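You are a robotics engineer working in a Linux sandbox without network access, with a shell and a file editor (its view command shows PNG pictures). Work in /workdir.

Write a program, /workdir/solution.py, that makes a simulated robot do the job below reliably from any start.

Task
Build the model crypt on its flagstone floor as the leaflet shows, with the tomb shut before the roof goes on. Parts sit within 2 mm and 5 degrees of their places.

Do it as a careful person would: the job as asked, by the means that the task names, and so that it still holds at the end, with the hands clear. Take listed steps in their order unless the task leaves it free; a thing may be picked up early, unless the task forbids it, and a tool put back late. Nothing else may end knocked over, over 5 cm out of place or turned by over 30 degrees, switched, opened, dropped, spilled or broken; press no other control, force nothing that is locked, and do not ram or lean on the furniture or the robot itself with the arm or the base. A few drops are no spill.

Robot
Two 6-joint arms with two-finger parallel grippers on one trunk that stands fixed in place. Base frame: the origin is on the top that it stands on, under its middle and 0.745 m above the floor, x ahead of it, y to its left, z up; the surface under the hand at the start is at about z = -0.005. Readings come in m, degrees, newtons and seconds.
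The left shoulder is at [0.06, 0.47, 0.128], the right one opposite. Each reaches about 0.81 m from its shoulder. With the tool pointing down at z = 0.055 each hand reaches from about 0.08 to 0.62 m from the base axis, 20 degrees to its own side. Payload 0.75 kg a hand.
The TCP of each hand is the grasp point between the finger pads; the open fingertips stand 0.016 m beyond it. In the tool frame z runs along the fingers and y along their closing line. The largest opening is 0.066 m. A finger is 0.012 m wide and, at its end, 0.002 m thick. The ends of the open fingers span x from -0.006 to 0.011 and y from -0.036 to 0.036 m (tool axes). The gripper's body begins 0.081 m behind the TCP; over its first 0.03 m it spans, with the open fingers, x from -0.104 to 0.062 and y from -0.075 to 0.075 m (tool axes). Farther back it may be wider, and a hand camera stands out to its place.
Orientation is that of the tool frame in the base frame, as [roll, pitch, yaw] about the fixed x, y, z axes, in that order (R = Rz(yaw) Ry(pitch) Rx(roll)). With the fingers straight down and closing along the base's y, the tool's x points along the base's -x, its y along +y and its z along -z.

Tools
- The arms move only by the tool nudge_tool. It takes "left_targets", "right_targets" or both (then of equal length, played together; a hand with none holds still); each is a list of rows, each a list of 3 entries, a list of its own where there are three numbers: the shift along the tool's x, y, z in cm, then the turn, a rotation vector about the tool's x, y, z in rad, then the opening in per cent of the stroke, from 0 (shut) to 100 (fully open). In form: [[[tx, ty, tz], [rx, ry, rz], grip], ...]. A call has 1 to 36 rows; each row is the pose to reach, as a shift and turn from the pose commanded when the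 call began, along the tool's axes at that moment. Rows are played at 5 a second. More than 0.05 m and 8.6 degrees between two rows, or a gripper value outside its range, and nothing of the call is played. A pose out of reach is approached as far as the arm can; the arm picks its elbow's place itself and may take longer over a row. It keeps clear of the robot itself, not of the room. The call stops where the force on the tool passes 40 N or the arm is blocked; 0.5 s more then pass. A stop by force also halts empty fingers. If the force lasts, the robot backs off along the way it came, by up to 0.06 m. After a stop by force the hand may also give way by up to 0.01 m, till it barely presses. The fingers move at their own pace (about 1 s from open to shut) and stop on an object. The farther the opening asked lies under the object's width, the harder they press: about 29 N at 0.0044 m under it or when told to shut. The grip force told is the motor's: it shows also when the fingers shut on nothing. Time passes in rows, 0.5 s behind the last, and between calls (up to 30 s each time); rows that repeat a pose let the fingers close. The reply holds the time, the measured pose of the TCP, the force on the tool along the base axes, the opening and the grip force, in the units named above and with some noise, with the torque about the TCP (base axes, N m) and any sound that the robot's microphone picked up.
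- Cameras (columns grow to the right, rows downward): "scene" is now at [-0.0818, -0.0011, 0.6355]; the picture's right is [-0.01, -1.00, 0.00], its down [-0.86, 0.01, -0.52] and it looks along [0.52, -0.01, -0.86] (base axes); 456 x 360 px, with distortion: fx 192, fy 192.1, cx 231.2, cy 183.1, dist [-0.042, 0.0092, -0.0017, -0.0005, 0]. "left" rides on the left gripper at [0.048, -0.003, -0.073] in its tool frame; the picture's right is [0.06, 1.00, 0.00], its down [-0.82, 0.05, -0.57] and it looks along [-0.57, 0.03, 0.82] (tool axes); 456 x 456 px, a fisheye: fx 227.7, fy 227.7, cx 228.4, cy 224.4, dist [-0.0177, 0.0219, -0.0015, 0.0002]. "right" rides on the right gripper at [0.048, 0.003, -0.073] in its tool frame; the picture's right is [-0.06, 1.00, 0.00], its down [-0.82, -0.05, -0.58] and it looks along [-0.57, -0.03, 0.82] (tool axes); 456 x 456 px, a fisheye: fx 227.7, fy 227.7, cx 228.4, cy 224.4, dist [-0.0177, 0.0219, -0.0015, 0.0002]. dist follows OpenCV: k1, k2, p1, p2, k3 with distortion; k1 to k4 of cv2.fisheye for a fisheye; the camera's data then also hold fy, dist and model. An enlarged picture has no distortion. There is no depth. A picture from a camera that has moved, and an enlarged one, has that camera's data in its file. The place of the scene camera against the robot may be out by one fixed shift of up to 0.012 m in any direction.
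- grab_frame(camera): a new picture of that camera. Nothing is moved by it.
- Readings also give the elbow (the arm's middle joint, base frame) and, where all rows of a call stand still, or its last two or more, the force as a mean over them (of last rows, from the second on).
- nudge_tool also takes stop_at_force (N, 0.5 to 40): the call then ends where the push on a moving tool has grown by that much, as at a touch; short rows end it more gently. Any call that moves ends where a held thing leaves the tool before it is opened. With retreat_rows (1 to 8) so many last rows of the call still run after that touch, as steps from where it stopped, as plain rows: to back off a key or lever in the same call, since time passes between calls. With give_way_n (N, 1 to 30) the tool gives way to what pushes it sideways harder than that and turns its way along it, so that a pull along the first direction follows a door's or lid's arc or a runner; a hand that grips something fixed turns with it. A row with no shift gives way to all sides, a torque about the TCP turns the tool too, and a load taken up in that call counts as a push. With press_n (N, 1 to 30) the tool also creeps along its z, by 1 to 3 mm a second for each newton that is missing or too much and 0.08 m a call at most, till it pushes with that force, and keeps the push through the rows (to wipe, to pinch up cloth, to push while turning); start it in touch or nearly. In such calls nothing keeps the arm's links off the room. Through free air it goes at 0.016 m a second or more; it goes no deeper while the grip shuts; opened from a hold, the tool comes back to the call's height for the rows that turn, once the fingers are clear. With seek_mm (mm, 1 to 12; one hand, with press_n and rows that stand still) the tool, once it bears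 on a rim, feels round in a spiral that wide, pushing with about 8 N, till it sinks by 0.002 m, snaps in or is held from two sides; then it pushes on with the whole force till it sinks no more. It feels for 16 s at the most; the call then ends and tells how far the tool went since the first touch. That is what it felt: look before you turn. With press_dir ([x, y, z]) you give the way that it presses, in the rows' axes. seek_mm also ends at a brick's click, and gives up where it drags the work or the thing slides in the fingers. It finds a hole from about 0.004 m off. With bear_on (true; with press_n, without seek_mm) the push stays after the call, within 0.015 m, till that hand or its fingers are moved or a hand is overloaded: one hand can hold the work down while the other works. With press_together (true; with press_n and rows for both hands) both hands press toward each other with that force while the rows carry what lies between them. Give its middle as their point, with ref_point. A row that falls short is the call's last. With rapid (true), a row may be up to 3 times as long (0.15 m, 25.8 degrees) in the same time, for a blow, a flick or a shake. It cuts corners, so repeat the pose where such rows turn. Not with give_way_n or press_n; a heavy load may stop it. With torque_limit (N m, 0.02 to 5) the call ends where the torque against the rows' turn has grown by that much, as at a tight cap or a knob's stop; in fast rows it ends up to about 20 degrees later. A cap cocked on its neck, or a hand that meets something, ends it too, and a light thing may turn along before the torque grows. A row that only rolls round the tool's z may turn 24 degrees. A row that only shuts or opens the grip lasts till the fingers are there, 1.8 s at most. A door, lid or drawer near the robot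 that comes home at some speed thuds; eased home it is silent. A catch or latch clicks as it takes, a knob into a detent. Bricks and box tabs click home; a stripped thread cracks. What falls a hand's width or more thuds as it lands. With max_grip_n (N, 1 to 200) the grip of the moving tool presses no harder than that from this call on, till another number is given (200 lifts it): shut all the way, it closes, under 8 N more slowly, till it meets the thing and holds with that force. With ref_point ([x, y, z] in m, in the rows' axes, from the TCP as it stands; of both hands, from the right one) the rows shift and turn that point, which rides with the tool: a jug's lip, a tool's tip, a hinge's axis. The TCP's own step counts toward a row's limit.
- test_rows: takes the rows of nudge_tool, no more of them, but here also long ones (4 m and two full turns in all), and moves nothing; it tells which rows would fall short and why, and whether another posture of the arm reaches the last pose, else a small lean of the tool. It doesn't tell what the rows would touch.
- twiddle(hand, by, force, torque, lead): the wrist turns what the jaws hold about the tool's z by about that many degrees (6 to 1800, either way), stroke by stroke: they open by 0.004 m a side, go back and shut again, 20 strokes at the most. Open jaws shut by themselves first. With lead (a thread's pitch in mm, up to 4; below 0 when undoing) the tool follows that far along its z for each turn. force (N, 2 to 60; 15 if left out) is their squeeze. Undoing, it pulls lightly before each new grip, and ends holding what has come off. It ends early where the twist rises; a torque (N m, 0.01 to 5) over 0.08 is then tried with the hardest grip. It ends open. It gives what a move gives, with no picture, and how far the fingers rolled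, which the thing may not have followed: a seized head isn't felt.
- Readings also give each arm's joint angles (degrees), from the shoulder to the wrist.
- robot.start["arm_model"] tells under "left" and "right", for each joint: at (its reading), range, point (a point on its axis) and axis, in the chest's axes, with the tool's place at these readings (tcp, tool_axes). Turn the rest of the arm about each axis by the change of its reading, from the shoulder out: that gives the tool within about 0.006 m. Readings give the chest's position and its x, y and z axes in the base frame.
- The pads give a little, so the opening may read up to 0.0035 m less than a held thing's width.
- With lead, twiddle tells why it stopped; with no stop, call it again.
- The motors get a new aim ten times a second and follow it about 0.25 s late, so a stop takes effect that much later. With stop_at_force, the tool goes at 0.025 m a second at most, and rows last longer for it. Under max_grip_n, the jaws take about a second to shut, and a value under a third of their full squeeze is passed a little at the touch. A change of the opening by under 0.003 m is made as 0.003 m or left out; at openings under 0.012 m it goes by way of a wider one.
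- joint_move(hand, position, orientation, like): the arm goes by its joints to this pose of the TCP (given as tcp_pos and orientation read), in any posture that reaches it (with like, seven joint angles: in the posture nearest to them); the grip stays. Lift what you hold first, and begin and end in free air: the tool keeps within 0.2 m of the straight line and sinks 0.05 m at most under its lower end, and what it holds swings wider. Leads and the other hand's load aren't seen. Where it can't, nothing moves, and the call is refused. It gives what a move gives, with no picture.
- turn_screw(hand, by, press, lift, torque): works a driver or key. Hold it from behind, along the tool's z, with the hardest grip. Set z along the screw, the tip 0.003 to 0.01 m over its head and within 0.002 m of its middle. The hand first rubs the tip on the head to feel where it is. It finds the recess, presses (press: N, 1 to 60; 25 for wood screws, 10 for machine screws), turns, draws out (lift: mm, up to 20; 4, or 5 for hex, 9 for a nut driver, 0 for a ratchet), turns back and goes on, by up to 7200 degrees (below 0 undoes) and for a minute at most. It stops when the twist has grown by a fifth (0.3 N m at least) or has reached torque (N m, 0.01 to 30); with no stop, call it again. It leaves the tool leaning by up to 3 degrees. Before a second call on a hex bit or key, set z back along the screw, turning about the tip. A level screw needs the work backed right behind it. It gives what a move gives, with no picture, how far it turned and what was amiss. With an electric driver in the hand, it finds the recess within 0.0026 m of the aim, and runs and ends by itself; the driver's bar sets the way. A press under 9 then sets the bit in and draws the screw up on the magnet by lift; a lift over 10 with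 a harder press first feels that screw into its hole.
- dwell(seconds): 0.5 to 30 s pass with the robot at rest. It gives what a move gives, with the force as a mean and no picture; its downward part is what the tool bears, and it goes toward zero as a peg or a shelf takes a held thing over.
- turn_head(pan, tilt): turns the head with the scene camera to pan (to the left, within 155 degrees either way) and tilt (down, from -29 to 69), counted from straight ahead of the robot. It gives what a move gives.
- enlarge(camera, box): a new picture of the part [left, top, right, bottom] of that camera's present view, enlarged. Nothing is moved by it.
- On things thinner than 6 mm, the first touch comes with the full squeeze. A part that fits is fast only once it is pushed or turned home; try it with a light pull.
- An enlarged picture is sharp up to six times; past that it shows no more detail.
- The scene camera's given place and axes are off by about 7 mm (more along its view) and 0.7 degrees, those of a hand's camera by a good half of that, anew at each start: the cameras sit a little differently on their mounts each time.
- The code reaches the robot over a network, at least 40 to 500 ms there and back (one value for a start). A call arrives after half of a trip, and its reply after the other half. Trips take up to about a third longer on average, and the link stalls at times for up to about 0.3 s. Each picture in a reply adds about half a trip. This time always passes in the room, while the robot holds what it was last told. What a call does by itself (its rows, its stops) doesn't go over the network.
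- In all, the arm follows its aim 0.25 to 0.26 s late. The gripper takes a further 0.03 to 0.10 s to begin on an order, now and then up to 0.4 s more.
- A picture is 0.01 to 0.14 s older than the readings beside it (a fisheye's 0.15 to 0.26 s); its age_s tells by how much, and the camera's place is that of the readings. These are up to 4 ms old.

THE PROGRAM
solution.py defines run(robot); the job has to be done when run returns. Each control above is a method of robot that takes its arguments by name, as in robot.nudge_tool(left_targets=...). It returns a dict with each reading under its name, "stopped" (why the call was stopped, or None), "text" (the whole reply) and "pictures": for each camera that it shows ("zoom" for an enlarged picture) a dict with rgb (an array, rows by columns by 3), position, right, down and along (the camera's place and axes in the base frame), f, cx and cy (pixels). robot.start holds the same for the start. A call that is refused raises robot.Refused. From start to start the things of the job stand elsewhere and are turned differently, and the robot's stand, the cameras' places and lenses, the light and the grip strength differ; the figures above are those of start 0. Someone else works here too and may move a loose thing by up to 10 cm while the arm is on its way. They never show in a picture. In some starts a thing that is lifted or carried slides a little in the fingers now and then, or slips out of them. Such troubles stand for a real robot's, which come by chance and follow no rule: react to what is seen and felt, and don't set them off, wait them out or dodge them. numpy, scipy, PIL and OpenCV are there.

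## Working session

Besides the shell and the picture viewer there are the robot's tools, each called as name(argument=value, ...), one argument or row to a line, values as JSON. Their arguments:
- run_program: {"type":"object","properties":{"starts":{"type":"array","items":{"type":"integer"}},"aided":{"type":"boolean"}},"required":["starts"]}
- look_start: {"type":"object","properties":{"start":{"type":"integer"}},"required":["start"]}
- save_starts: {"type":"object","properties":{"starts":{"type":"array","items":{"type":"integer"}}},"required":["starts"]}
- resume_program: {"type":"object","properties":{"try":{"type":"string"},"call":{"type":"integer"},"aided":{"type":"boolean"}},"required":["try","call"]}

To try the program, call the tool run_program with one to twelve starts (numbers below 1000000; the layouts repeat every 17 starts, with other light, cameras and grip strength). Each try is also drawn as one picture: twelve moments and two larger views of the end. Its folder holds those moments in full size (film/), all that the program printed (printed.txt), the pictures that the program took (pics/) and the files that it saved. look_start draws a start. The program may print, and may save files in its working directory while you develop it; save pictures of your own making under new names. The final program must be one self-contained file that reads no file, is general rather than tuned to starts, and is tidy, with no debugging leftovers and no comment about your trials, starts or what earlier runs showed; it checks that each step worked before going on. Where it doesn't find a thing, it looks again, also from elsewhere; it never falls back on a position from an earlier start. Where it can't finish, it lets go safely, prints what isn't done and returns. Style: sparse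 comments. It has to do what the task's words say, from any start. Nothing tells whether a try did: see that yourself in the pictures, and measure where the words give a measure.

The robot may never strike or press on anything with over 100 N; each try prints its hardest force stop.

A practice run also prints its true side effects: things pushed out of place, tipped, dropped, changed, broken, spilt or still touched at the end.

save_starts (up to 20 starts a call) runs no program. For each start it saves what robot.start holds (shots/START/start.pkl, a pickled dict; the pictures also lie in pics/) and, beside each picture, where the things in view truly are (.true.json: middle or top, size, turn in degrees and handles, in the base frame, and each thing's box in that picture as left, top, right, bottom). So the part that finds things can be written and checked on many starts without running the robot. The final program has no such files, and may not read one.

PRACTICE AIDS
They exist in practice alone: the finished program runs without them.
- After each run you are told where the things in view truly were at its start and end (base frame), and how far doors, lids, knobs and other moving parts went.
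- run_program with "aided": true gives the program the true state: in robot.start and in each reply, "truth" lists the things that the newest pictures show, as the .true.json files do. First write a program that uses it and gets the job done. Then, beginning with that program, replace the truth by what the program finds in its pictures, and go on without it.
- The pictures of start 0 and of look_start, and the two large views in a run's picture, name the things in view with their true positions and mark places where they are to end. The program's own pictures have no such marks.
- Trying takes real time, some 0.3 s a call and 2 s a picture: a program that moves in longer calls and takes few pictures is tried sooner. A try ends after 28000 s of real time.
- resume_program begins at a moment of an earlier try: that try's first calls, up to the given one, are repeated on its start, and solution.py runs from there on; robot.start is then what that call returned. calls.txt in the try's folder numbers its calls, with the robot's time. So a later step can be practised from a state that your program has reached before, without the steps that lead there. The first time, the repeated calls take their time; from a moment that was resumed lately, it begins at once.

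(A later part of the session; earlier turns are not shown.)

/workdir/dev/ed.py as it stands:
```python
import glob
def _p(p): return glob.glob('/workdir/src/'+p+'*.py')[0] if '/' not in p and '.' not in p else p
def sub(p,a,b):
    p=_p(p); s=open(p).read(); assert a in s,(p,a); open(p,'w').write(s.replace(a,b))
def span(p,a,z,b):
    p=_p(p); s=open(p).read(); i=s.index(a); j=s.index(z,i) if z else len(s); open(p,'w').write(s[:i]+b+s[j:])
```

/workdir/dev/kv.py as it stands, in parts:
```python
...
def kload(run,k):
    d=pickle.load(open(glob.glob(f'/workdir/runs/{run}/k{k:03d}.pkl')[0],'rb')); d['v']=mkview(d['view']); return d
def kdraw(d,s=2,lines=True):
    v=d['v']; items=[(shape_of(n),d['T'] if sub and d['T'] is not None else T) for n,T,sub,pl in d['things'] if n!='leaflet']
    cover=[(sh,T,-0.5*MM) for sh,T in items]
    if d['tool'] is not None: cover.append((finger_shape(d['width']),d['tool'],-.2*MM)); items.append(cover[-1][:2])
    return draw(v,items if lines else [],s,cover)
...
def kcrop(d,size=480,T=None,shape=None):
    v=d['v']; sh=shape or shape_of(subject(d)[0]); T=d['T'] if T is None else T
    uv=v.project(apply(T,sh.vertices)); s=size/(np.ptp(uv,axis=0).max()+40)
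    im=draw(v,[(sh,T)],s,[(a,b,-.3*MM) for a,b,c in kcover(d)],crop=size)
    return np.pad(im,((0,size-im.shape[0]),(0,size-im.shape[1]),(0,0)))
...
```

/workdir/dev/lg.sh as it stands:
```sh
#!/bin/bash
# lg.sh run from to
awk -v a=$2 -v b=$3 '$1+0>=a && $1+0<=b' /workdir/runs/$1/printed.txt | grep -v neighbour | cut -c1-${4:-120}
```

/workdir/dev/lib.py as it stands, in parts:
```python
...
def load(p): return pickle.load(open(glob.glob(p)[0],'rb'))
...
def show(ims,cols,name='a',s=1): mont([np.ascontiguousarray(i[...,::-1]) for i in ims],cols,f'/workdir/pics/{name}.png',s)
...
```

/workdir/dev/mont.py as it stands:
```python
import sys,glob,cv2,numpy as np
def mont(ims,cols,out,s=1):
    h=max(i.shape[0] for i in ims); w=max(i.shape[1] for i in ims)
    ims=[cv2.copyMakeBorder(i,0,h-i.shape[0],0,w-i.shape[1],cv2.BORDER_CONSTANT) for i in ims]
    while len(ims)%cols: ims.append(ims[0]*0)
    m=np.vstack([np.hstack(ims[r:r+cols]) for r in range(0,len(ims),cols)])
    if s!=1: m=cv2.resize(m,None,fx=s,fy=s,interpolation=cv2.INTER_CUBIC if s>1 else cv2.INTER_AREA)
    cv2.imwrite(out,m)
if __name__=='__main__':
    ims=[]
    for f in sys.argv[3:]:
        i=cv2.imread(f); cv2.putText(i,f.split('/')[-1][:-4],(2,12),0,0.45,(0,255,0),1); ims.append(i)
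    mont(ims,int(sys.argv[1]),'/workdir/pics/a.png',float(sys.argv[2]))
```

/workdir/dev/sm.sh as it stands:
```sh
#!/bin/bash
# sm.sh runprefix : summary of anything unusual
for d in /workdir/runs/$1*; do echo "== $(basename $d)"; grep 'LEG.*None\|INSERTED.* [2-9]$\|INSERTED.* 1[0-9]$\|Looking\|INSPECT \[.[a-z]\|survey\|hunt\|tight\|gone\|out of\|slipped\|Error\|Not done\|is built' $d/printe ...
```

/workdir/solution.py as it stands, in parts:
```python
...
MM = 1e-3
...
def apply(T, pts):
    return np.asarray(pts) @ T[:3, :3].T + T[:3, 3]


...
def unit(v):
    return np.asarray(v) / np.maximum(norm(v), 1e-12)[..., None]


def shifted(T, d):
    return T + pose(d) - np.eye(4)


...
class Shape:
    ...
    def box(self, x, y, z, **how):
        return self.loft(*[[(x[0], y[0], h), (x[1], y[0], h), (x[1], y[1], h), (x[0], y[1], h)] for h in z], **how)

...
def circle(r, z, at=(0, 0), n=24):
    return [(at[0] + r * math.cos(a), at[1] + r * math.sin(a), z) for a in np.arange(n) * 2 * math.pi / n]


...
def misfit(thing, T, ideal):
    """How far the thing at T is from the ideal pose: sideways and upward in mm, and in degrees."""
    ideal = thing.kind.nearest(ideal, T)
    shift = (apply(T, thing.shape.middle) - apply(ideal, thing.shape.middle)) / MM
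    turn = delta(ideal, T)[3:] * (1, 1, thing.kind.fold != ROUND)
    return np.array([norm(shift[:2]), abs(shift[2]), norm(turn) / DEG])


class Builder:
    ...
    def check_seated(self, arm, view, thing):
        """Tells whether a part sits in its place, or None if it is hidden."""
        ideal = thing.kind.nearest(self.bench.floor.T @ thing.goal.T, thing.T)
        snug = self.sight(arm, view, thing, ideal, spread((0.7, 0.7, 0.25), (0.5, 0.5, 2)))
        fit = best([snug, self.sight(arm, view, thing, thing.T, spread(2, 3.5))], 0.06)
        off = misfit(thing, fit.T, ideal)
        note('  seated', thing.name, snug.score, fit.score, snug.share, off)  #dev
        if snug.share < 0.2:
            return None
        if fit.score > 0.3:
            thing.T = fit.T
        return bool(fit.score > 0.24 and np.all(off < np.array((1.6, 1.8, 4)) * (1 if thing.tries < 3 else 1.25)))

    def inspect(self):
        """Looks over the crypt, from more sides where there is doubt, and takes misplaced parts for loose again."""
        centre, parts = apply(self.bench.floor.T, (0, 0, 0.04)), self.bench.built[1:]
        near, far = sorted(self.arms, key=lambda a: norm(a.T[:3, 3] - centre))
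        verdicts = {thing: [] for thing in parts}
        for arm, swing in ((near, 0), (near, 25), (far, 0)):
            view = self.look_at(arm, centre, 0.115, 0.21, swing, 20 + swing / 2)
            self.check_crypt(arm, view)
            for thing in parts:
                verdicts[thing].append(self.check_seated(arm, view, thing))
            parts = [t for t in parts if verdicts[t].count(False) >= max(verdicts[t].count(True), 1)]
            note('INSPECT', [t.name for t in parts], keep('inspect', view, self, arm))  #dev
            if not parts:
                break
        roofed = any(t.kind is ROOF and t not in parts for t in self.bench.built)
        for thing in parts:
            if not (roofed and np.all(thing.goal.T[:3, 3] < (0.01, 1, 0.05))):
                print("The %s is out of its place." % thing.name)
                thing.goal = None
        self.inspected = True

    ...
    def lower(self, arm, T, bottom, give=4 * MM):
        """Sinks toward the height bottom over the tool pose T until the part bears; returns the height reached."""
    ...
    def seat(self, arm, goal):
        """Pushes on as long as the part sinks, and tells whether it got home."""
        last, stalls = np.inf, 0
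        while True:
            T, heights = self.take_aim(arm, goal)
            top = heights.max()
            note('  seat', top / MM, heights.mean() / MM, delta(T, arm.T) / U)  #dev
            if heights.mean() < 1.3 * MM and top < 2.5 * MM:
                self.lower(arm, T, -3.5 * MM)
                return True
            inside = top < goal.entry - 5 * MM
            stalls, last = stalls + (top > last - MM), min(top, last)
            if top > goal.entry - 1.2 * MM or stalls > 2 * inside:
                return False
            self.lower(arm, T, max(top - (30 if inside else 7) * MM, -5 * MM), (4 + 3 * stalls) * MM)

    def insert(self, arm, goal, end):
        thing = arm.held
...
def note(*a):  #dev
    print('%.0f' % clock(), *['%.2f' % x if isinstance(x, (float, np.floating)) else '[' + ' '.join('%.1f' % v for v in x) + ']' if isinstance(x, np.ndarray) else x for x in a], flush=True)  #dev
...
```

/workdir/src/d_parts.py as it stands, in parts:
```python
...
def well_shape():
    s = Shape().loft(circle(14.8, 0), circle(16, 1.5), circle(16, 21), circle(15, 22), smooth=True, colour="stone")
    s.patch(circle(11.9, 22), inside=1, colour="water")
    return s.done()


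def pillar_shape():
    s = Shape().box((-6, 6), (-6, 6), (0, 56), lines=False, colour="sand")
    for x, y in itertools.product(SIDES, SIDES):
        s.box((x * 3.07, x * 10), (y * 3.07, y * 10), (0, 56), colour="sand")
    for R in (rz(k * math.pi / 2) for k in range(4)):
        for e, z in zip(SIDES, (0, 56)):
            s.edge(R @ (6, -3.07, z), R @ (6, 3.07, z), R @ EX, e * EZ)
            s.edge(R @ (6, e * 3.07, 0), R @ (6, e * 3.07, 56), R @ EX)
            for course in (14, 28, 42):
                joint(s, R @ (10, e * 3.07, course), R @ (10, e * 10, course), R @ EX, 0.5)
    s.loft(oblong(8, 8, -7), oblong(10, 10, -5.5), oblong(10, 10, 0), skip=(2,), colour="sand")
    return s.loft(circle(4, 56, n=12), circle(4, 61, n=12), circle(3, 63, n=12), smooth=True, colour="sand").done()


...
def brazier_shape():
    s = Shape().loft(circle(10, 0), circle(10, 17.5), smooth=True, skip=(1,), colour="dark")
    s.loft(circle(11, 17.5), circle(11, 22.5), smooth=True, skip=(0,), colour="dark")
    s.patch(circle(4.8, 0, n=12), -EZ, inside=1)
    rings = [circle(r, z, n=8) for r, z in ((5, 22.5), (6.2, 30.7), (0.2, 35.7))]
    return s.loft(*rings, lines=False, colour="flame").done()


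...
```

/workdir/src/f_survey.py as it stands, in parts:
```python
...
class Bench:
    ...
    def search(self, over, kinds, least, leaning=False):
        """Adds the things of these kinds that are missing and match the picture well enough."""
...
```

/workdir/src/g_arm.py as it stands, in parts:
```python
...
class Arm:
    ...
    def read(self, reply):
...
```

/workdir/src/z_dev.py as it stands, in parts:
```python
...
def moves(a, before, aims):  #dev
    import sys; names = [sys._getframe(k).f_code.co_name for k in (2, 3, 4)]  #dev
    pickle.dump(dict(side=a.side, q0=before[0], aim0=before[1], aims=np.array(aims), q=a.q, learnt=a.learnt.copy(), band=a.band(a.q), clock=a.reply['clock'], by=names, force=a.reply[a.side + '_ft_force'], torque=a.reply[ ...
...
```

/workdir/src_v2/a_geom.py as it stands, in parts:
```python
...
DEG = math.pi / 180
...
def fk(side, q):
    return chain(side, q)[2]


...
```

```bash
cd /workdir; cat > dev/st.py <<'E'
import sys,re,glob
# final pressed height per part and number of attempts
for d in sorted(sum([glob.glob(f'/workdir/runs/{p}*') for p in sys.argv[1:]],[])):
    L=open(d+'/printed.txt').read().split('\n'); out=[]
    for i,l in enumerate(L):
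        m=re.search(r'INSERTED (.*) (\d+)$',l)
        if m:
            z=re.search(r'\[(.*)\]',L[i-1])[1].split()[2]
            out.append(m[1].split()[-1][:2]+' '+z+('(%s)'%m[2] if m[2]!='1' else ''))
    print(d[-12:],' '.join(out))
E
python3 dev/st.py 018 019; cd dev; rm -f ../pics/a.png; python3 - <<'E'
from kv import *
ims=[]
for run,k in (('019_start104',153),('019_start104',158),('019_start104',161)):
    d=kload(run,k); ims.append(kcrop(d,600))
d=kload('019_start104',127)
ims.append(kdraw(d,1.3))
show(ims,4)
E
ls ../pics/a.png
```

```text
018_start102 to -0.3 we 0.6 li 0.4 pi -0.5(2) pi -0.6 pi -0.7 pi -0.3(3) pi -0.7 pi 0.8 wa -0.1 wa -0.8 wa -0.9 wa 0.3 wa -1.1 wa -1.8 ro -0.8 ba -0.2 ba -0.3 br 1.2 br 1.1
018_start103 to -0.4 we 0.5 li 0.6 pi -0.7 pi -0.8 pi -1.3 pi -1.0(2) pi -0.2 pi -0.5 wa -0.5 wa -0.5 wa -0.8 wa -0.2 wa 0.6 wa -0.9 ro 0.1 ba 0.2(2) ba -0.6 br 1.6 br 1.7
019_start104 to -0.3 we 1.0 li 0.4 pi -0.7 pi -0.6 pi -1.1 pi -1.2 pi -1.2 pi -1.6 wa 0.3 wa -0.2 wa 0.2 wa -0.4 wa -0.3 wa -0.3 ro -1.3 ba 0.6 ba -0.4 br 1.7(4) br 1.0
019_start105 to -0.3 we 0.5 li 0.2 pi -0.9 pi -0.6 pi -0.6 pi -0.5(2) pi -1.1 pi -0.2 wa 0.6 wa 0.1 wa 0.0 wa 0.3 wa -0.0(2) wa -0.2 ro -0.8 ba -0.5 ba -0.8 br 0.7 br 0.6
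../pics/a.png
```

View /workdir/pics/a.png

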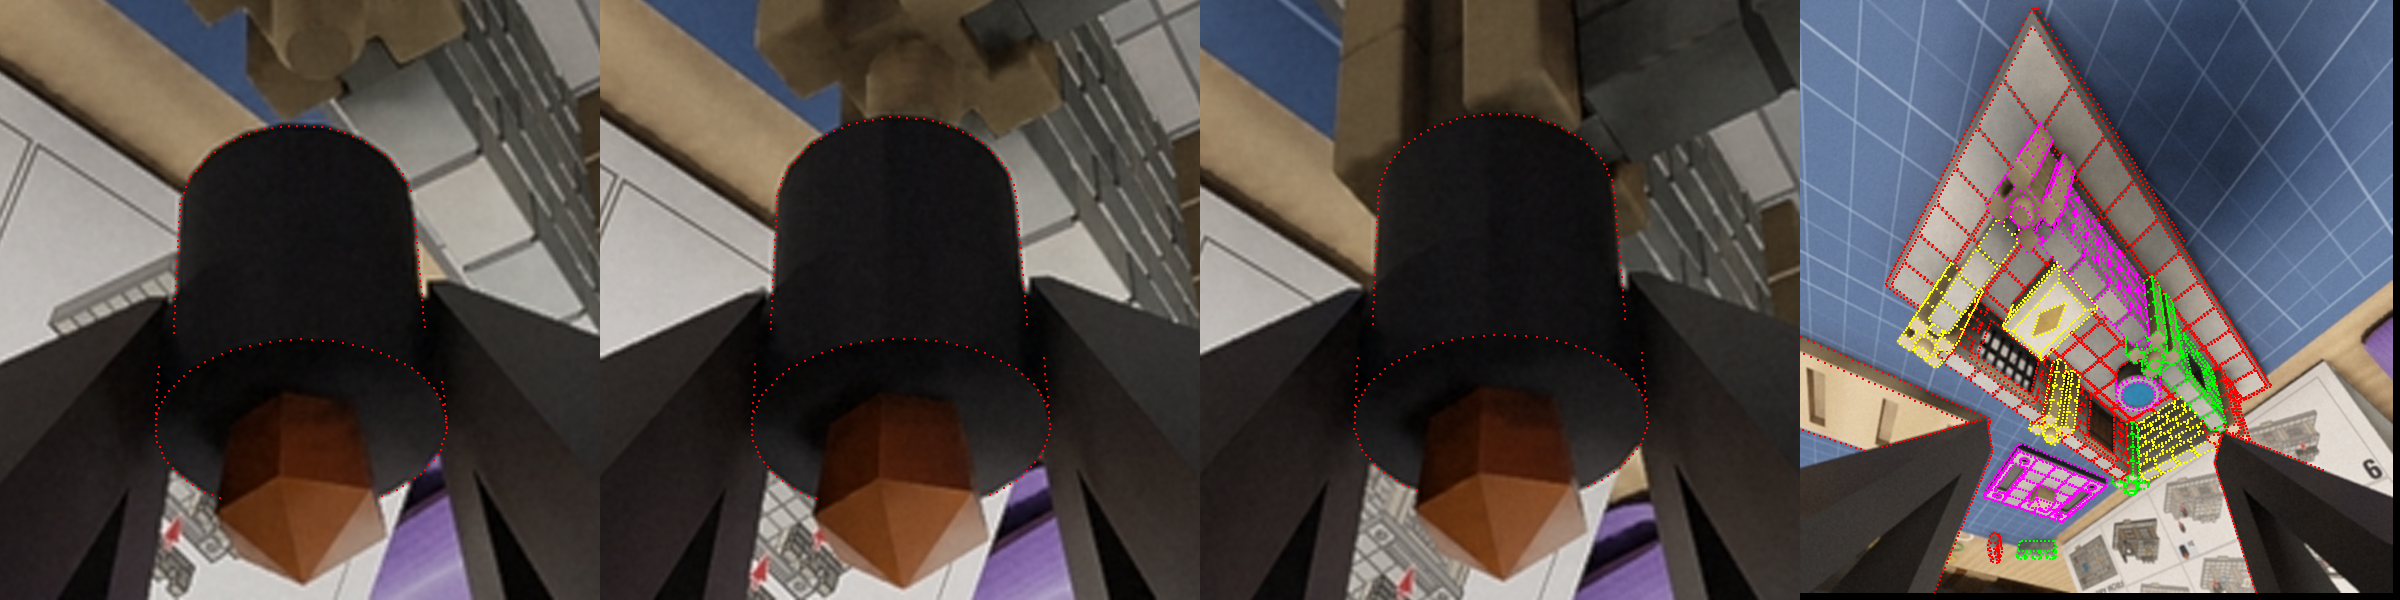

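```bash
cd /workdir/dev; python3 - <<'E'
from ed import *
P='/workdir/src/d_parts.py'
sub(P,"circle(10, 0), circle(10, 17.5)","circle(10.15, 0), circle(10.15, 17.5)")
sub(P,"s.box((x * 3.07, x * 10), (y * 3.07, y * 10), (0, 56)","s.box((x * 3.07, x * 9.92), (y * 3.07, y * 9.92), (0, 56)")
sub(P,"circle(16, 1.5), circle(16, 21)","circle(16.07, 1.5), circle(16.07, 21)")
span('i_',"        off = misfit(thing, fit.T, ideal)","    def inspect",'''        ray = unit(thing.middle - view.T[:3, 3])
        depth = (apply(fit.T, thing.shape.middle) - apply(ideal, thing.shape.middle)) @ ray
        T = shifted(fit.T, -ray * np.clip(depth, -3 * MM, 3 * MM))  # one picture tells depth only roughly
        off = misfit(thing, T, ideal)
        note('  seated', thing.name, snug.score, fit.score, snug.share, off, depth / MM)  #dev
        if snug.share < 0.2:
            return None
        if fit.score > 0.3:
            thing.T = T
        return bool(fit.score > 0.24 and np.all(off < np.array((1.6, 1.8, 4)) * (1 if thing.tries < 3 else 1.25)))

''')
span('i_',"            if heights.mean() < 1.3 * MM","            if top > goal.entry - 1.2",'''            stalls, last = stalls + (top > last - MM), min(top, last)
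            if heights.mean() < (1.3 + 0.45 * stalls) * MM and top < 2.8 * MM:
                self.lower(arm, T, -3.5 * MM)
                return True
            inside = top < max(goal.entry - 5 * MM, 2.8 * MM)
''')
E
cd ..; cat src/*.py > solution.py; python3 -c "import solution"
```

```text
(no output)
```

run_program(
  starts=[115,116,114,112],
)

```text
start 115: the program ran to its end; ended at 1062 s after 553 calls; force stops 0; side effects: none; picture: runs/020_start115/film.png
truly, at the start (base frame, m): crypt floor middle [0.316, -0.089, 0.009], turned -6.0 degrees; crypt pillar middle [0.213, 0.229, 0.043], turned -90.0 degrees; crypt pillar middle [0.121, -0.028, 0.002], turned -162.0 degrees; crypt pillar middle [0.193, 0.085, 0.036], turned -106.0 degrees; crypt pillar middle [0.157, 0.128, 0.027], turned 132.0 degrees; crypt pillar middle [0.168, 0.177, 0.014], turned 0.0 degrees; crypt pillar middle [0.267, 0.125, 0.043], turned -90.0 degrees; plain wall middle [0.45, 0.156, 0.034], turned -90.0 degrees; window wall middle [0.318, -0.273, 0.034], turned -90.0 degrees; window wall middle [0.4, 0.157, 0.034], turned -90.0 degrees; plain wall middle [0.268, -0.273, 0.034], turned -90.0 degrees; barred wall middle [0.35, 0.157, 0.034], turned -90.0 degrees; door wall middle [0.218, -0.273, 0.034], turned -90.0 degrees; stone tomb middle [0.305, 0.302, 0.011], turned -128.0 degrees; tomb lid middle [0.474, 0.337, 0.01], turned -44.0 degrees; stone well middle [0.117, 0.231, 0.003], turned -96.0 degrees
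truly, at the end (base frame, m): crypt floor middle [0.316, -0.089, 0.009], turned -6.0 degrees; crypt pillar middle [0.241, -0.036, 0.044], turned -96.0 degrees; crypt pillar middle [0.392, -0.132, 0.044], turned 174.0 degrees; crypt pillar middle [0.4, -0.053, 0.044], turned -97.0 degrees; crypt pillar middle [0.312, -0.124, 0.044], turned 172.0 degrees; crypt pillar middle [0.32, -0.044, 0.044], turned -96.0 degrees; crypt pillar middle [0.232, -0.115, 0.044], turned -96.0 degrees; plain wall middle [0.396, -0.092, 0.044], turned -96.0 degrees; window wall middle [0.36, -0.048, 0.044], turned 174.0 degrees; window wall middle [0.237, -0.075, 0.044], turned -96.0 degrees; plain wall middle [0.281, -0.04, 0.044], turned 173.0 degrees; barred wall middle [0.272, -0.119, 0.044], turned 174.0 degrees; door wall middle [0.351, -0.128, 0.044], turned 174.0 degrees; stone tomb middle [0.277, -0.08, 0.023], turned 174.0 degrees; tomb lid middle [0.277, -0.081, 0.036], turned 174.0 degrees; stone well middle [0.356, -0.089, 0.024], turned -141.0 degrees
ted brazier 0.59 0.59 0.23 [0.1 0.0 0.0] -0.05
1041   seated pillar 0.28 0.28 0.27 [0.4 0.1 0.7] 0.10
1041   seated brazier 0.59 0.59 0.98 [0.3 0.5 0.0] 0.67
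1041 INSPECT ['barred wall'] k139
1045   crypt 0.50 700 [0.1 0.2 0.2 0.1 0.2 0.0]
1045   seated barred wall 0.40 0.40 0.58 [0.7 0.1 0.8] 0.19
1045 INSPECT ['barred wall'] k140
1055   crypt 0.52 700 [0.6 -0.9 -0.1 -0.3 0.0 0.0]
1055   seated barred wall 0.00 0.00 0.00 [0.0 0.0 0.0] 0.00
1055 INSPECT ['barred wall'] k141
The crypt is built.

start 116: the program ran to its end; ended at 876 s after 548 calls; force stops 0; side effects: none; picture: runs/020_start116/film.png
truly, at the start (base frame, m): crypt floor middle [0.427, 0.025, 0.013], turned -174.0 degrees; crypt pillar middle [0.151, 0.138, 0.006], turned -23.0 degrees; crypt pillar middle [0.223, 0.002, 0.015], turned -154.0 degrees; crypt pillar middle [0.351, 0.25, 0.028], turned 0.0 degrees; crypt pillar middle [0.227, 0.038, 0.04], turned 73.0 degrees; crypt pillar middle [0.291, -0.006, 0.015], turned -170.0 degrees; crypt pillar middle [0.284, 0.098, 0.015], turned 43.0 degrees; plain wall middle [0.479, 0.206, 0.038], turned -90.0 degrees; window wall middle [0.35, -0.224, 0.038], turned -90.0 degrees; window wall middle [0.429, 0.206, 0.038], turned -90.0 degrees; plain wall middle [0.3, -0.224, 0.038], turned -90.0 degrees; barred wall middle [0.379, 0.206, 0.038], turned -90.0 degrees; door wall middle [0.25, -0.224, 0.038], turned -90.0 degrees; stone tomb middle [0.326, 0.366, 0.015], turned 70.0 degrees; tomb lid middle [0.45, 0.359, 0.015], turned 138.0 degrees; stone well middle [0.127, 0.306, 0.007], turned -144.0 degrees
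truly, at the end (base frame, m): crypt floor middle [0.427, 0.025, 0.013], turned -174.0 degrees; crypt pillar middle [0.503, 0.069, 0.048], turned -174.0 degrees; crypt pillar middle [0.432, -0.02, 0.048], turned 96.0 degrees; crypt pillar middle [0.352, -0.028, 0.048], turned 7.0 degrees; crypt pillar middle [0.344, 0.051, 0.048], turned 96.0 degrees; crypt pillar middle [0.423, 0.06, 0.048], turned 5.0 degrees; crypt pillar middle [0.511, -0.011, 0.048], turned -174.0 degrees; plain wall middle [0.348, 0.012, 0.048], turned -83.0 degrees; window wall middle [0.392, -0.024, 0.048], turned -174.0 degrees; plain wall middle [0.471, -0.015, 0.048], turned 6.0 degrees; barred wall middle [0.462, 0.064, 0.048], turned -174.0 degrees; door wall middle [0.383, 0.056, 0.048], turned -174.0 degrees; stone tomb middle [0.468, 0.024, 0.027], turned 6.0 degrees; stone well middle [0.388, 0.015, 0.028], turned -23.0 degrees; crypt roof middle [0.467, 0.024, 0.095], turned -174.0 degrees; crypt parapet middle [0.462, 0.064, 0.094], turned 6.0 degrees
[0.5 0.3 2.2] 0.30
871   seated pillar 0.00 0.00 0.00 [0.0 0.0 0.0] 0.00
871   seated brazier 0.63 0.73 0.83 [1.2 1.0 0.6] 0.01
871   seated pillar 0.62 0.62 0.41 [0.3 0.2 0.8] 0.25
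871   seated pillar 0.30 0.30 0.34 [0.2 0.1 0.2] 0.07
871   seated pillar 0.42 0.42 0.40 [0.2 0.0 0.8] 0.04
871   seated battlement 0.52 0.52 0.85 [0.6 0.5 0.2] -0.50
871   seated pillar 0.50 0.50 0.70 [0.3 0.1 0.9] 0.02
871   seated brazier 0.59 0.74 0.85 [1.4 0.6 0.6] -1.17
871 INSPECT [] k137
The crypt is built.

start 114: the program ran to its end; ended at 490 s after 255 calls; force stops 0; side effects: none; picture: runs/020_start114/film.png
truly, at the start (base frame, m): crypt floor middle [0.401, 0.102, 0.012], turned 176.0 degrees; crypt pillar middle [0.214, 0.237, 0.03], turned -87.0 degrees; crypt pillar middle [0.247, 0.067, 0.039], turned 32.0 degrees; crypt pillar middle [0.202, 0.097, 0.03], turned -78.0 degrees; crypt pillar middle [0.336, 0.338, 0.046], turned -96.0 degrees; crypt pillar middle [0.183, 0.342, 0.005], turned 124.0 degrees; crypt pillar middle [0.169, 0.195, 0.005], turned 126.0 degrees; plain wall middle [0.51, 0.248, 0.037], turned -96.0 degrees; window wall middle [0.338, -0.167, 0.037], turned -96.0 degrees; window wall middle [0.461, 0.253, 0.037], turned -96.0 degrees; plain wall middle [0.288, -0.162, 0.037], turned -96.0 degrees; barred wall middle [0.411, 0.258, 0.037], turned -96.0 degrees; door wall middle [0.238, -0.157, 0.037], turned -96.0 degrees; stone tomb middle [0.365, 0.4, 0.014], turned 153.0 degrees; tomb lid middle [0.554, 0.336, 0.013], turned 24.0 degrees; stone well middle [0.136, 0.32, 0.006], turned 175.0 degrees
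truly, at the end (base frame, m): crypt floor middle [0.401, 0.102, 0.012], turned 176.0 degrees; crypt pillar middle [0.323, 0.142, 0.047], turned -94.0 degrees; crypt pillar middle [0.403, 0.137, 0.047], turned -4.0 degrees; crypt pillar middle [0.478, 0.052, 0.047], turned -4.0 degrees; crypt pillar middle [0.483, 0.132, 0.047], turned -94.0 degrees; crypt pillar middle [0.183, 0.342, 0.005], turned 124.0 degrees; crypt pillar middle [0.169, 0.195, 0.005], turned 126.0 degrees; plain wall middle [0.51, 0.248, 0.037], turned -96.0 degrees; window wall middle [0.338, -0.167, 0.037], turned -96.0 degrees; window wall middle [0.461, 0.253, 0.037], turned -96.0 degrees; plain wall middle [0.288, -0.162, 0.037], turned -96.0 degrees; barred wall middle [0.411, 0.258, 0.037], turned -96.0 degrees; door wall middle [0.238, -0.157, 0.037], turned -96.0 degrees; stone tomb middle [0.441, 0.094, 0.026], turned 176.0 degrees; tomb lid middle [0.441, 0.094, 0.039], turned -4.0 degrees; stone well middle [0.361, 0.1, 0.027], turned -139.0 degrees
n a row can; nothing moved
Looking again: row 1 steps farther than a row can; nothing moved
Looking again: row 1 steps farther than a row can; nothing moved
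Looking again: row 1 steps farther than a row can; nothing moved
Looking again: row 1 steps farther than a row can; nothing moved
Looking again: row 1 steps farther than a row can; nothing moved
Not done: pillar, pillar, plain wall, window wall, window wall, plain wall, barred wall, door wall, roof, battlement, battlement, brazier, brazier

start 112: the program ran to its end; ended at 1734 s after 949 calls; force stops 0; side effects: none; picture: runs/020_start112/film.png
truly, at the start (base frame, m): crypt floor middle [0.373, 0.018, 0.012], turned 170.0 degrees; crypt pillar middle [0.142, 0.128, 0.005], turned -172.0 degrees; crypt pillar middle [0.197, -0.06, 0.039], turned 163.0 degrees; crypt pillar middle [0.202, -0.004, 0.039], turned 129.0 degrees; crypt pillar middle [0.115, 0.076, 0.005], turned 3.0 degrees; crypt pillar middle [0.121, 0.206, 0.005], turned -82.0 degrees; crypt pillar middle [0.136, 0.177, 0.005], turned 174.0 degrees; plain wall middle [0.455, 0.194, 0.037], turned -89.0 degrees; window wall middle [0.332, -0.238, 0.037], turned -89.0 degrees; window wall middle [0.405, 0.193, 0.037], turned -89.0 degrees; plain wall middle [0.282, -0.239, 0.037], turned -89.0 degrees; barred wall middle [0.355, 0.192, 0.037], turned -89.0 degrees; door wall middle [0.232, -0.24, 0.037], turned -89.0 degrees; stone tomb middle [0.312, 0.326, 0.014], turned -89.0 degrees; tomb lid middle [0.426, 0.32, 0.013], turned -143.0 degrees; stone well middle [0.05, 0.274, 0.006], turned -98.0 degrees
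truly, at the end (base frame, m): crypt floor middle [0.374, 0.018, 0.012], turned 170.0 degrees; crypt pillar middle [0.445, -0.04, 0.047], turned -100.0 degrees; crypt pillar middle [0.367, -0.026, 0.047], turned 171.0 degrees; crypt pillar middle [0.288, -0.013, 0.047], turned -100.0 degrees; crypt pillar middle [0.301, 0.066, 0.047], turned -99.0 degrees; crypt pillar middle [0.459, 0.039, 0.047], turned 82.0 degrees; crypt pillar middle [0.38, 0.053, 0.047], turned -9.0 degrees; plain wall middle [0.295, 0.027, 0.047], turned -100.0 degrees; window wall middle [0.452, 0.0, 0.047], turned 80.0 degrees; window wall middle [0.327, -0.02, 0.047], turned -10.0 degrees; plain wall middle [0.406, -0.033, 0.047], turned 171.0 degrees; barred wall middle [0.419, 0.045, 0.047], turned -10.0 degrees; door wall middle [0.341, 0.059, 0.047], turned -10.0 degrees; stone tomb middle [0.413, 0.006, 0.026], turned 170.0 degrees; tomb lid middle [0.413, 0.005, 0.039], turned 171.0 degrees; stone well middle [0.334, 0.02, 0.027], turned -102.0 degrees
.4] 0.32
1715   seated pillar 0.59 0.59 0.24 [0.2 0.0 0.8] -0.00
1715   seated pillar 0.55 0.55 0.65 [0.1 0.0 0.4] 0.02
1715   seated window wall 0.00 0.00 0.00 [0.0 0.0 0.0] 0.00
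1715 INSPECT ['pillar'] k203
1718   crypt 0.59 700 [0.1 0.1 -0.5 -0.2 -0.0 0.0]
1718   seated pillar 0.00 0.00 0.00 [0.0 0.0 0.0] 0.00
1718 INSPECT ['pillar'] k204
1728   crypt 0.51 700 [-0.6 -0.5 0.4 0.0 0.1 0.0]
1728   seated pillar 0.43 0.43 0.47 [0.5 0.3 0.8] -0.24
1728 INSPECT ['pillar'] k205
The crypt is built.
```

```bash
cd /workdir; dev/sm.sh 020 | uniq; python3 dev/st.py 020; grep -m1 -B22 'row 1 steps' runs/020_start114/printed.txt | cut -c1-150; tail -32 runs/020_start114/calls.txt | head -14 | cut -c1-250
```

```text
== 020_start112
15 survey k1 {} [('window wall', 0.44)]
156 INSERTED tomb 2
329 INSERTED pillar 3
449 LEG right pillar to None 3.49 [19.6 20.0]
Looking again: the pillar slid too far in the fingers
536 survey k51 {} [('window wall', 0.44)]
Looking again: the pillar is not where it was
574 gone pillar 0.10 1.00
574 survey k55 {} [('window wall', 0.44)]
Looking again: the pillar may be out of its place
703 survey k74 {} [('window wall', 0.44)]
736 INSPECT ['pillar'] k76
739 INSPECT ['pillar'] k77
750 INSPECT ['pillar'] k78
The pillar is out of its place.
Looking again: the pillar is not where it was
769 gone pillar 0.22 0.99
769 survey k80 {} [('window wall', 0.44)]
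769 LEG right pillar to None 6.06 [39.8 40.0]
786 LEG right pillar to None 6.50 [29.9 30.0]
Looking again: the pillar does not go in
979 survey k110 {} [('window wall', 0.44)]
Looking again: the pillar is not where it was
1041 gone pillar 0.67 1.00
1041 survey k114 {} [('window wall', 0.44)]
Looking again: the arm stopped: stopped in row 5 (right hand): the held thing left the tool; the commanded pose is now the measured one
The window wall slipped out.
1255 survey k131 {} []
1436 LEG right door wall to None 2.62 [10.6 10.0]
1715 INSPECT ['pillar'] k203
1718 INSPECT ['pillar'] k204
1728 INSPECT ['pillar'] k205
The crypt is built.
== 020_start114
16 survey k1 {} []
Looking again: row 1 steps farther than a row can; nothing moved
456 survey k35 {} []
Looking again: row 3 steps farther than a row can; nothing moved
Looking again: row 1 steps farther than a row can; nothing moved
Not done: pillar, pillar, plain wall, window wall, window wall, plain wall, barred wall, door wall, roof, battlement, battlement, brazier, brazier
== 020_start115
9 survey k1 {'brazier': 1} []
132 hunt [140.0 -190.0 4.0] k2 {} 0.44
267 INSERTED pillar 2
272 LEG left pillar to None 5.20 [12.5 10.0]
285 LEG right pillar to None 3.70 [12.0 10.0]
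464 INSERTED pillar 2
717 INSERTED plain wall 2
776 LEG left barred wall to None 2.65 [10.8 10.0]
1041 INSPECT ['barred wall'] k139
1045 INSPECT ['barred wall'] k140
1055 INSPECT ['barred wall'] k141
The crypt is built.
== 020_start116
14 survey k1 {} [('barred wall', 0.45)]
190 INSERTED lid 2
226 LEG left pillar to None 3.27 [8.9 10.0]
389 LEG left pillar to None 3.41 [30.7 0.0]
752 LEG right battlement to None 3.07 [19.4 20.0]
The crypt is built.
020_start112 to 2.1(2) we 0.4 li 1.1 pi -0.3 pi 0.3(3) pi -0.9 pi 0.9 pi -0.3 pi -0.4 wa 0.9 pi 0.6 wa 0.4 wa -0.1 wa 0.6 wa 0.2 wa 0.4 ro -0.2 ba 1.2 ba 0.2 br 1.5 br 1.5
020_start114 to -0.4 we 0.4 li 0.3 pi -0.7 pi -0.6 pi -0.4 pi -0.3
020_start115 to -0.8 we 0.2 li 0.3 pi -0.8(2) pi -0.5 pi -1.0 pi -0.5 pi -0.9(2) pi -0.1 wa 0.3 wa 0.1 wa -1.6 wa 0.3(2) wa 0.3 wa -0.4 ro -1.1 ba -0.5 ba 0.4 br 0.9 br 1.0
020_start116 to 0.3 we 0.6 li 0.8(2) pi 0.4 pi -0.3 pi -0.6 pi -0.8 pi -0.5 pi -0.2 wa -0.4 wa 0.1 wa 0.4 wa 0.3 wa -0.2 wa 1.0 ro -1.0 ba 1.0 ba -0.2 br 1.2 br 1.6
341   lower -3.50 [-0.7 0.2 -0.4 -0.2 0.0 0.1]
341 INSERTED pillar 1
348   crypt 0.79 700 [0.1 -0.2 -0.7 0.3 0.5 -0.0]
348   seated pillar 0.50 0.50 0.99 [0.5 0.0 0.3] 0.10
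348 LEG left pillar to [0.0 -40.0 0.0] 0.06 [9.5 10.5]
352 identify pillar 0.52 0.52 1.00 [-0.1 -0.2 -1.0 0.5 0.2 -0.2] k30
356   down 0 0.50 [-0.1 0.1 -0.3 0.1 -0.1 0.2] [0.7 -0.1 -0.1 -0.1 -0.2 -0.1]
359   grip 19.10 [0.7 -0.7 0.3 0.0 0.3 -0.3]
363   crypt 0.84 700 [-0.2 -0.3 0.2 -0.2 -0.4 0.1]
363   hold 0.53 [52.8 52.8 52.9] 0.98 [-0.0 -0.6 0.4 0.7 0.2 -0.2] k31
369   hover 4 [0.1 -1.1 -0.0] [-0.3 1.2 -0.7 0.1 0.0 0.1]
370   crypt 0.82 700 [0.1 -0.0 0.0 -0.0 -0.0 0.0]
370   hold 0.54 [53.8 53.9 53.7] 0.97 [-0.3 0.1 0.2 -0.0 -0.1 -0.1] k32
370   seat -0.48 -0.53 [0.0 -0.1 -0.5 -0.2 -0.1 -0.2]
373   lower -3.50 [-0.2 -0.1 -0.3 -0.2 0.1 -0.2]
373 INSERTED pillar 1
378   crypt 0.75 700 [0.1 -0.3 -0.2 0.0 0.0 -0.0]
378   seated pillar 0.49 0.49 0.95 [0.3 0.0 0.7] 0.07
378 LEG left pillar to [0.0 40.0 0.0] 2.17 [40.0 50.4]
384 identify pillar 0.65 0.69 1.00 [0.9 0.7 1.1 -0.2 -0.4 -0.0] k34
407   hover 7 [-0.9 -2.7 17.5] [2.6 5.3 -61.2 0.3 -0.9 0.3]
411   down 1 0.65 [-0.2 -0.1 0.3 -0.3 0.1 -0.0] [-1.4 -3.0 31.9 -0.2 0.4 -0.2]
Looking again: row 1 steps farther than a row can; nothing moved
202 441.0 s nudge_tool
203 448.6 s nudge_tool
204 449.6 s nudge_tool
205 456.1 s nudge_tool
206 456.6 s enlarge
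207 457.2 s enlarge
208 457.8 s enlarge
209 458.3 s enlarge
210 458.9 s enlarge
211 459.5 s enlarge
212 460.1 s enlarge
213 460.8 s enlarge
214 461.3 s enlarge
215 462.0 s enlarge
```

```bash
cd /workdir/dev; cat > mv.py <<'E'
from lib import *
def mload(run):
    f=open(glob.glob(f'/workdir/runs/{run}/moves.pkl')[0],'rb'); out=[]
    while True:
        try: out.append(pickle.load(f))
        except EOFError: return out
if __name__=='__main__':
    np.set_printoptions(precision=0)
    for m in mload(sys.argv[1]):
        if float(sys.argv[2])<=m['clock']<=float(sys.argv[3]):
            print('%.1f'%m['clock'],m['side'][0],m['by'][1],len(m['aims']),m['aims'][-1]/DEG,'dq',(m['q']-m['aims'][-1])/DEG,'at',fk(m['side'],m['q'])[:3,3]/MM,'F',np.array(m['force']))
E
python3 mv.py 020_start114 378 450; grep -n ' 38[0-9]\.\| 39[0-2]\.' ../runs/020_start114/calls.txt; ls ../runs/020_start114/cp*|tail -2
```

```text
378.2 l travel 8 [-48.  30.  66.   9.  89.  45.] dq [ 0.  2.  1.  0.  0. -0.] at [404. 131. 113.] F [ 0. -1. -3.]
384.2 l travel 19 [-94. -12. 152.  41.  67.  38.] dq [ 0.  0. -0. -0.  0.  0.] at [171. 328.  54.] F [-0. -2.  3.]
387.5 l travel 5 [-94.  -7. 154.  43.  62.  33.] dq [-0. -3. -1. -2.  3.  4.] at [171. 330.  48.] F [ 0. -2.  2.]
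389.7 l hover 7 [-94.  -6. 154.  44.  61.  32.] dq [-0. -4. -1. -3.  4.  5.] at [171. 330.  48.] F [ 0. -1.  2.]
391.6 l hover 8 [-94.  -4. 155.  45.  59.  30.] dq [-0. -7. -2. -4.  6.  7.] at [171. 329.  48.] F [-1. -2.  3.]
393.9 l hover 10 [-94.  -1. 155.  47.  57.  27.] dq [-0. -9. -2. -5.  8.  9.] at [171. 330.  48.] F [-1. -1.  3.]
396.7 l hover 11 [-94.   1. 155.  48.  55.  25.] dq [ -0. -11.  -3.  -6.  10.  12.] at [171. 328.  47.] F [-2. -1.  2.]
399.7 l hover 13 [-94.   4. 156.  49.  53.  22.] dq [ -0. -13.  -3.  -8.  12.  14.] at [171. 328.  47.] F [-0. -2.  2.]
403.1 l hover 15 [-94.   6. 156.  51.  52.  20.] dq [ -0. -17.  -3. -10.  14.  17.] at [171. 329.  48.] F [ 0. -2.  2.]
406.8 l hover 17 [-94.   9. 156.  53.  50.  17.] dq [ -0. -19.  -4. -11.  15.  20.] at [171. 329.  48.] F [-0. -1.  2.]
411.1 l pick 21 [-94.  17. 155.  59.  46.   8.] dq [ -0. -27.  -3. -17.  19.  28.] at [171. 329.  47.] F [-1. -1.  2.]
417.2 l hover 22 [-94.  16. 156.  59.  46.   8.] dq [ -0. -27.  -3. -17.  20.  29.] at [171. 328.  48.] F [-0. -2.  3.]
422.4 l hover 25 [-94.  22. 155.  63.  43.   2.] dq [ -0. -32.  -3. -22.  22.  34.] at [169. 328.  47.] F [-0. -2.  2.]
427.9 l hover 27 [-93.  27. 155.  67.  41.  -4.] dq [ -0. -37.  -2. -26.  23.  41.] at [171. 327.  47.] F [-1. -0.  3.]
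434.1 l hover 30 [-94.  32. 154.  72.  40.  -9.] dq [  0. -42.  -1. -30.  25.  46.] at [170. 328.  48.] F [ 0. -1.  2.]
441.0 l hover 34 [-93.  37. 152.  76.  39. -15.] dq [ -0. -47.   0. -34.  26.  52.] at [172. 328.  47.] F [ 2. -2.  2.]
448.6 l hover 36 [-94.  42. 151.  80.  38. -20.] dq [  0. -52.   1. -38.  27.  57.] at [170. 327.  48.] F [ 0. -1.  2.]
449.6 l hover 1 [-94.  42. 151.  80.  38. -20.] dq [  0. -51.   1. -38.  27.  57.] at [170. 328.  46.] F [0. 0. 1.]
186:186 384.2 s nudge_tool
187:187 384.7 s enlarge
188:188 387.5 s nudge_tool
189:189 389.7 s nudge_tool
190:190 391.6 s nudge_tool
../runs/020_start114/cp00378.2.pkl
../runs/020_start114/cp00475.2.pkl
```

```bash
cd /workdir; dev/lg.sh 020_start112 120 157 130 | grep -v crypt; echo ...; dev/lg.sh 020_start112 449 580 130 | grep -v 'crypt\|seated'
```

```text
120 identify tomb 0.81 0.81 1.00 [6.3 -0.1 1.7 -0.3 -0.4 0.2] k2
124   down 0 0.63 [0.8 -0.3 -0.2 0.0 -0.6 -0.0] [1.0 0.3 0.7 -0.1 -0.3 0.1]
126   grip 24.80 [0.7 -0.5 0.6 -0.1 -0.2 0.1]
132   hold 0.71 [70.7 70.7 70.7] 0.89 [-0.6 0.2 -0.1 -0.4 -0.3 0.0] k3
137   hover 3 [0.7 -0.3 0.5] [-0.8 -0.4 1.5 -0.1 0.1 -0.1]
138   hold 0.73 [73.4 73.3 73.3] 0.89 [0.1 -0.1 -0.2 0.1 -0.1 -0.1] k4
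138   seat 3.07 2.87 [1.0 -1.5 2.9 -0.5 0.1 0.0]
140   lower -3.93 [0.7 -1.4 3.3 -0.5 -0.2 -0.0]
140   hold 0.74 [74.5 74.5 74.5] 0.89 [-0.0 -0.1 0.1 0.1 -0.0 0.0] k5
140   seat 2.96 2.74 [0.9 -1.4 2.7 -0.5 -0.1 -0.0]
143   hold 0.72 [71.9 71.9 71.9] 0.89 [-0.1 0.1 0.1 -0.2 -0.1 0.0] k6
149   hover 4 [-0.5 -0.1 -0.6] [0.3 -1.1 0.9 -0.1 -0.0 -0.1]
150   hold 0.74 [73.7 73.7 73.7] 0.89 [0.1 -0.0 -0.1 0.1 0.0 -0.0] k7
150   seat 2.24 2.15 [0.5 -0.9 2.2 -0.2 0.0 -0.3]
152   lower -5.00 [0.3 -0.8 2.3 -0.2 0.0 -0.4]
152   hold 0.72 [72.5 72.5 72.5] 0.89 [-0.0 -0.0 -0.1 -0.1 -0.0 0.0] k8
152   seat 2.27 2.16 [0.4 -0.9 2.2 -0.2 -0.1 -0.3]
154   lower -5.00 [0.3 -0.8 2.3 -0.2 -0.0 -0.2]
154   hold 0.73 [72.6 72.6 72.6] 0.89 [0.0 -0.0 0.0 0.0 0.0 0.0] k9
154   seat 2.21 2.10 [0.5 -0.9 2.1 -0.2 -0.0 -0.1]
156   lower -3.50 [0.3 -0.9 2.1 -0.3 -0.0 -0.1]
156 INSERTED tomb 2
...
449 LEG right pillar to None 3.49 [19.6 20.0]
457 identify pillar 0.52 0.52 1.00 [-3.8 -5.2 1.7 -0.6 0.4 0.6] k46
464   hover 3 [0.2 -0.9 -0.9] [-0.5 -0.5 1.1 0.0 0.1 0.0]
466   down 1 0.46 [0.4 -0.2 0.6 -0.2 -0.1 0.2] [0.2 -0.7 -1.7 -0.2 -0.1 -0.2]
468   hover 1 [1.0 0.9 1.0] [-0.7 -0.7 0.6 -0.1 0.1 0.1]
470   grip 19.20 [-0.6 0.8 1.3 -0.4 -0.3 -0.1]
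478   hold 0.46 [45.8 46.3 46.4] 0.97 [1.2 0.1 1.4 0.1 -1.9 0.6] k47
480   lower 8.54 [-0.4 -0.3 7.5 -0.1 -0.1 -0.0]
482   lower 8.00 [-0.2 0.1 7.4 -0.2 -0.2 0.1]
483   lower -0.57 [-0.1 2.1 1.6 0.3 0.0 -0.1]
485   lower -5.00 [0.6 5.1 0.9 1.1 -0.1 -0.3]
490 LEG left pillar to [80.0 -40.0 0.0] 0.61 [38.9 50.0]
503 identify pillar 0.32 0.53 1.00 [-4.4 7.3 -7.9 -1.2 -0.5 0.5] k48
503 LEG left pillar to [80.0 -40.0 0.0] 2.64 [40.1 50.0]
508 identify pillar 0.53 0.53 1.00 [0.2 -0.4 -0.4 -0.1 0.5 -0.2] k49
512   down 0 0.46 [0.3 0.8 1.2 0.7 -0.1 -0.1] [-0.1 0.2 -1.5 0.4 0.1 -0.0]
514   hover 1 [-0.3 0.7 -3.4] [0.1 -0.2 1.7 -0.1 0.1 0.1]
516   grip 19.20 [-2.7 0.3 -2.2 0.0 -0.4 -0.3]
522   hold 0.38 [23.5 24.8 29.2] 0.91 [-3.2 1.7 -27.5 -1.6 -50.4 -1.5] k50
536 recheck floor 0.60 [-1.3 -0.2 -0.9 0.6 0.5 0.4]
536 survey k51 {} [('window wall', 0.44)]
550   hold 0.24 [14.1 14.7 18.0] 0.78 [9.3 0.2 42.5 0.4 63.8 0.1] k52
554   lower 31.75 [-0.6 -8.6 40.1 -2.0 0.2 0.1]
563 INSPECT [] k53
563 LEG left pillar to [80.0 -40.0 0.0] 2.36 [32.0 60.2]
568 identify pillar 0.23 0.25 1.00 [-3.7 0.4 1.9 2.1 -0.3 -2.2] k54
574 recheck floor 0.62 [0.3 0.3 0.3 -0.1 0.1 -0.1]
574 gone pillar 0.10 1.00
574 survey k55 {} [('window wall', 0.44)]
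574 LEG left pillar to [80.0 -40.0 0.0] 0.03 [0.4 0.0]
```

```bash
cd /workdir; dev/lg.sh 020_start112 655 830 130 | grep -v 'crypt\|side\|seated [lwtp][ieol][^l]\|seated well' | grep -v '^73[0-9] *seated'; cd dev; rm -f ../pics/a.png; python3 kv.py 020_start112 1.05 4 48 49 50 52 -53 -71 -72 -76 && echo done
```

```text
655   lower 27.76 [0.5 -0.3 26.5 0.0 0.0 0.1]
656   lower 18.81 [0.3 -0.5 16.9 0.2 0.0 0.0]
656   hold 0.54 [54.0 54.1 54.3] 0.75 [-0.2 -0.1 0.3 0.1 0.2 0.1] k66 k67
656   seat 16.46 16.42 [0.5 -0.8 16.4 0.0 0.1 -0.1]
659   lower 8.42 [0.4 0.0 7.7 0.1 0.1 -0.1]
661   lower -0.30 [0.5 0.5 0.7 0.1 0.0 -0.1]
662   lower -5.00 [0.5 0.6 0.6 0.3 -0.2 0.0]
662   hold 0.52 [51.9 51.9 51.8] 0.53 [0.4 -0.9 0.1 1.1 0.3 -0.1] k68 k69
662   seat 0.51 0.36 [0.6 0.2 0.3 -0.7 0.3 -0.1]
665   lower -3.50 [0.1 0.0 0.9 0.4 -0.2 0.1]
665 INSERTED plain wall 1
670 LEG left window wall to [40.0 40.0 0.0] 0.15 [9.9 9.9]
680 identify window wall 0.63 0.65 0.93 [2.5 -1.5 0.2 -0.1 -1.1 -0.5] k71
685   down 0 0.63 [-0.2 -0.6 0.2 -0.2 -0.0 -0.1] [0.3 -0.0 -0.9 0.0 0.2 -0.3]
687   grip 8.90 [-0.7 -0.5 -1.0 -0.2 -0.3 -0.2]
692   hold 0.53 [52.7 52.6 52.9] 1.00 [0.7 -0.3 -1.4 0.2 0.5 -0.4] k72 k73
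692   seated pillar 0.58 0.58 0.15 [0.3 0.1 0.2] -0.08
692   seated pillar 0.28 0.35 1.00 [2.7 0.1 1.4] -0.70
703 recheck floor 0.58 [1.5 -0.3 0.8 -0.3 0.3 -0.2]
703 survey k74 {} [('window wall', 0.44)]
718   hold 0.58 [57.6 57.7 57.7] 1.00 [-0.0 0.2 0.3 -0.1 0.1 0.4] k75
720   lower 20.86 [0.0 0.1 20.2 -0.1 0.0 0.2]
722   lower 12.19 [0.3 0.5 11.7 -0.0 0.0 -0.2]
724   lower 8.00 [0.5 1.1 7.6 -0.0 -0.0 -0.2]
726   lower -0.39 [0.9 0.6 -1.7 0.1 0.0 -0.0]
727   lower -5.00 [0.7 -2.4 -2.0 -0.7 0.0 -0.0]
736 INSPECT ['pillar'] k76
739 INSPECT ['pillar'] k77
750   seated pillar 0.12 0.34 0.99 [3.2 0.3 5.6] -1.31
750 INSPECT ['pillar'] k78
750 LEG left pillar to [80.0 40.0 0.0] 0.16 [5.5 0.0]
761 identify pillar 0.23 0.31 1.00 [-24.1 -0.2 12.5 5.0 35.4 -1.9] k79
769 recheck floor 0.62 [0.1 0.2 0.3 -0.0 -0.1 0.0]
769 gone pillar 0.22 0.99
769 survey k80 {} [('window wall', 0.44)]
769 LEG right pillar to None 6.06 [39.8 40.0]
786 identify pillar 0.68 0.68 1.00 [0.9 0.3 -1.2 0.9 0.5 0.1] k81
786 LEG right pillar to None 6.50 [29.9 30.0]
791 identify pillar 0.65 0.65 1.00 [-0.2 0.2 -0.7 0.1 -0.1 -0.1] k82
796   hover 1 [0.5 0.2 0.9] [-0.1 -0.0 -0.4 -0.0 0.0 0.0]
798   down 1 0.60 [0.2 -0.4 1.2 -0.0 0.1 0.0] [0.2 -0.4 0.3 -0.0 0.0 -0.1]
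801   grip 19.20 [0.5 -0.0 -0.7 0.1 -0.1 -0.1]
814   hold 0.68 [67.9 68.0 69.2] 0.99 [0.8 0.4 -2.1 0.8 -1.3 -0.3] k83
817   lower 8.00 [1.0 0.9 8.2 -0.2 -0.2 0.4]
819   lower 0.17 [1.1 0.9 1.5 -0.1 -0.2 0.3]
820   lower -5.00 [1.5 1.2 0.9 0.4 -0.2 -0.1]
825 LEG left pillar to [80.0 40.0 0.0] 0.64 [39.8 50.0]
done
```

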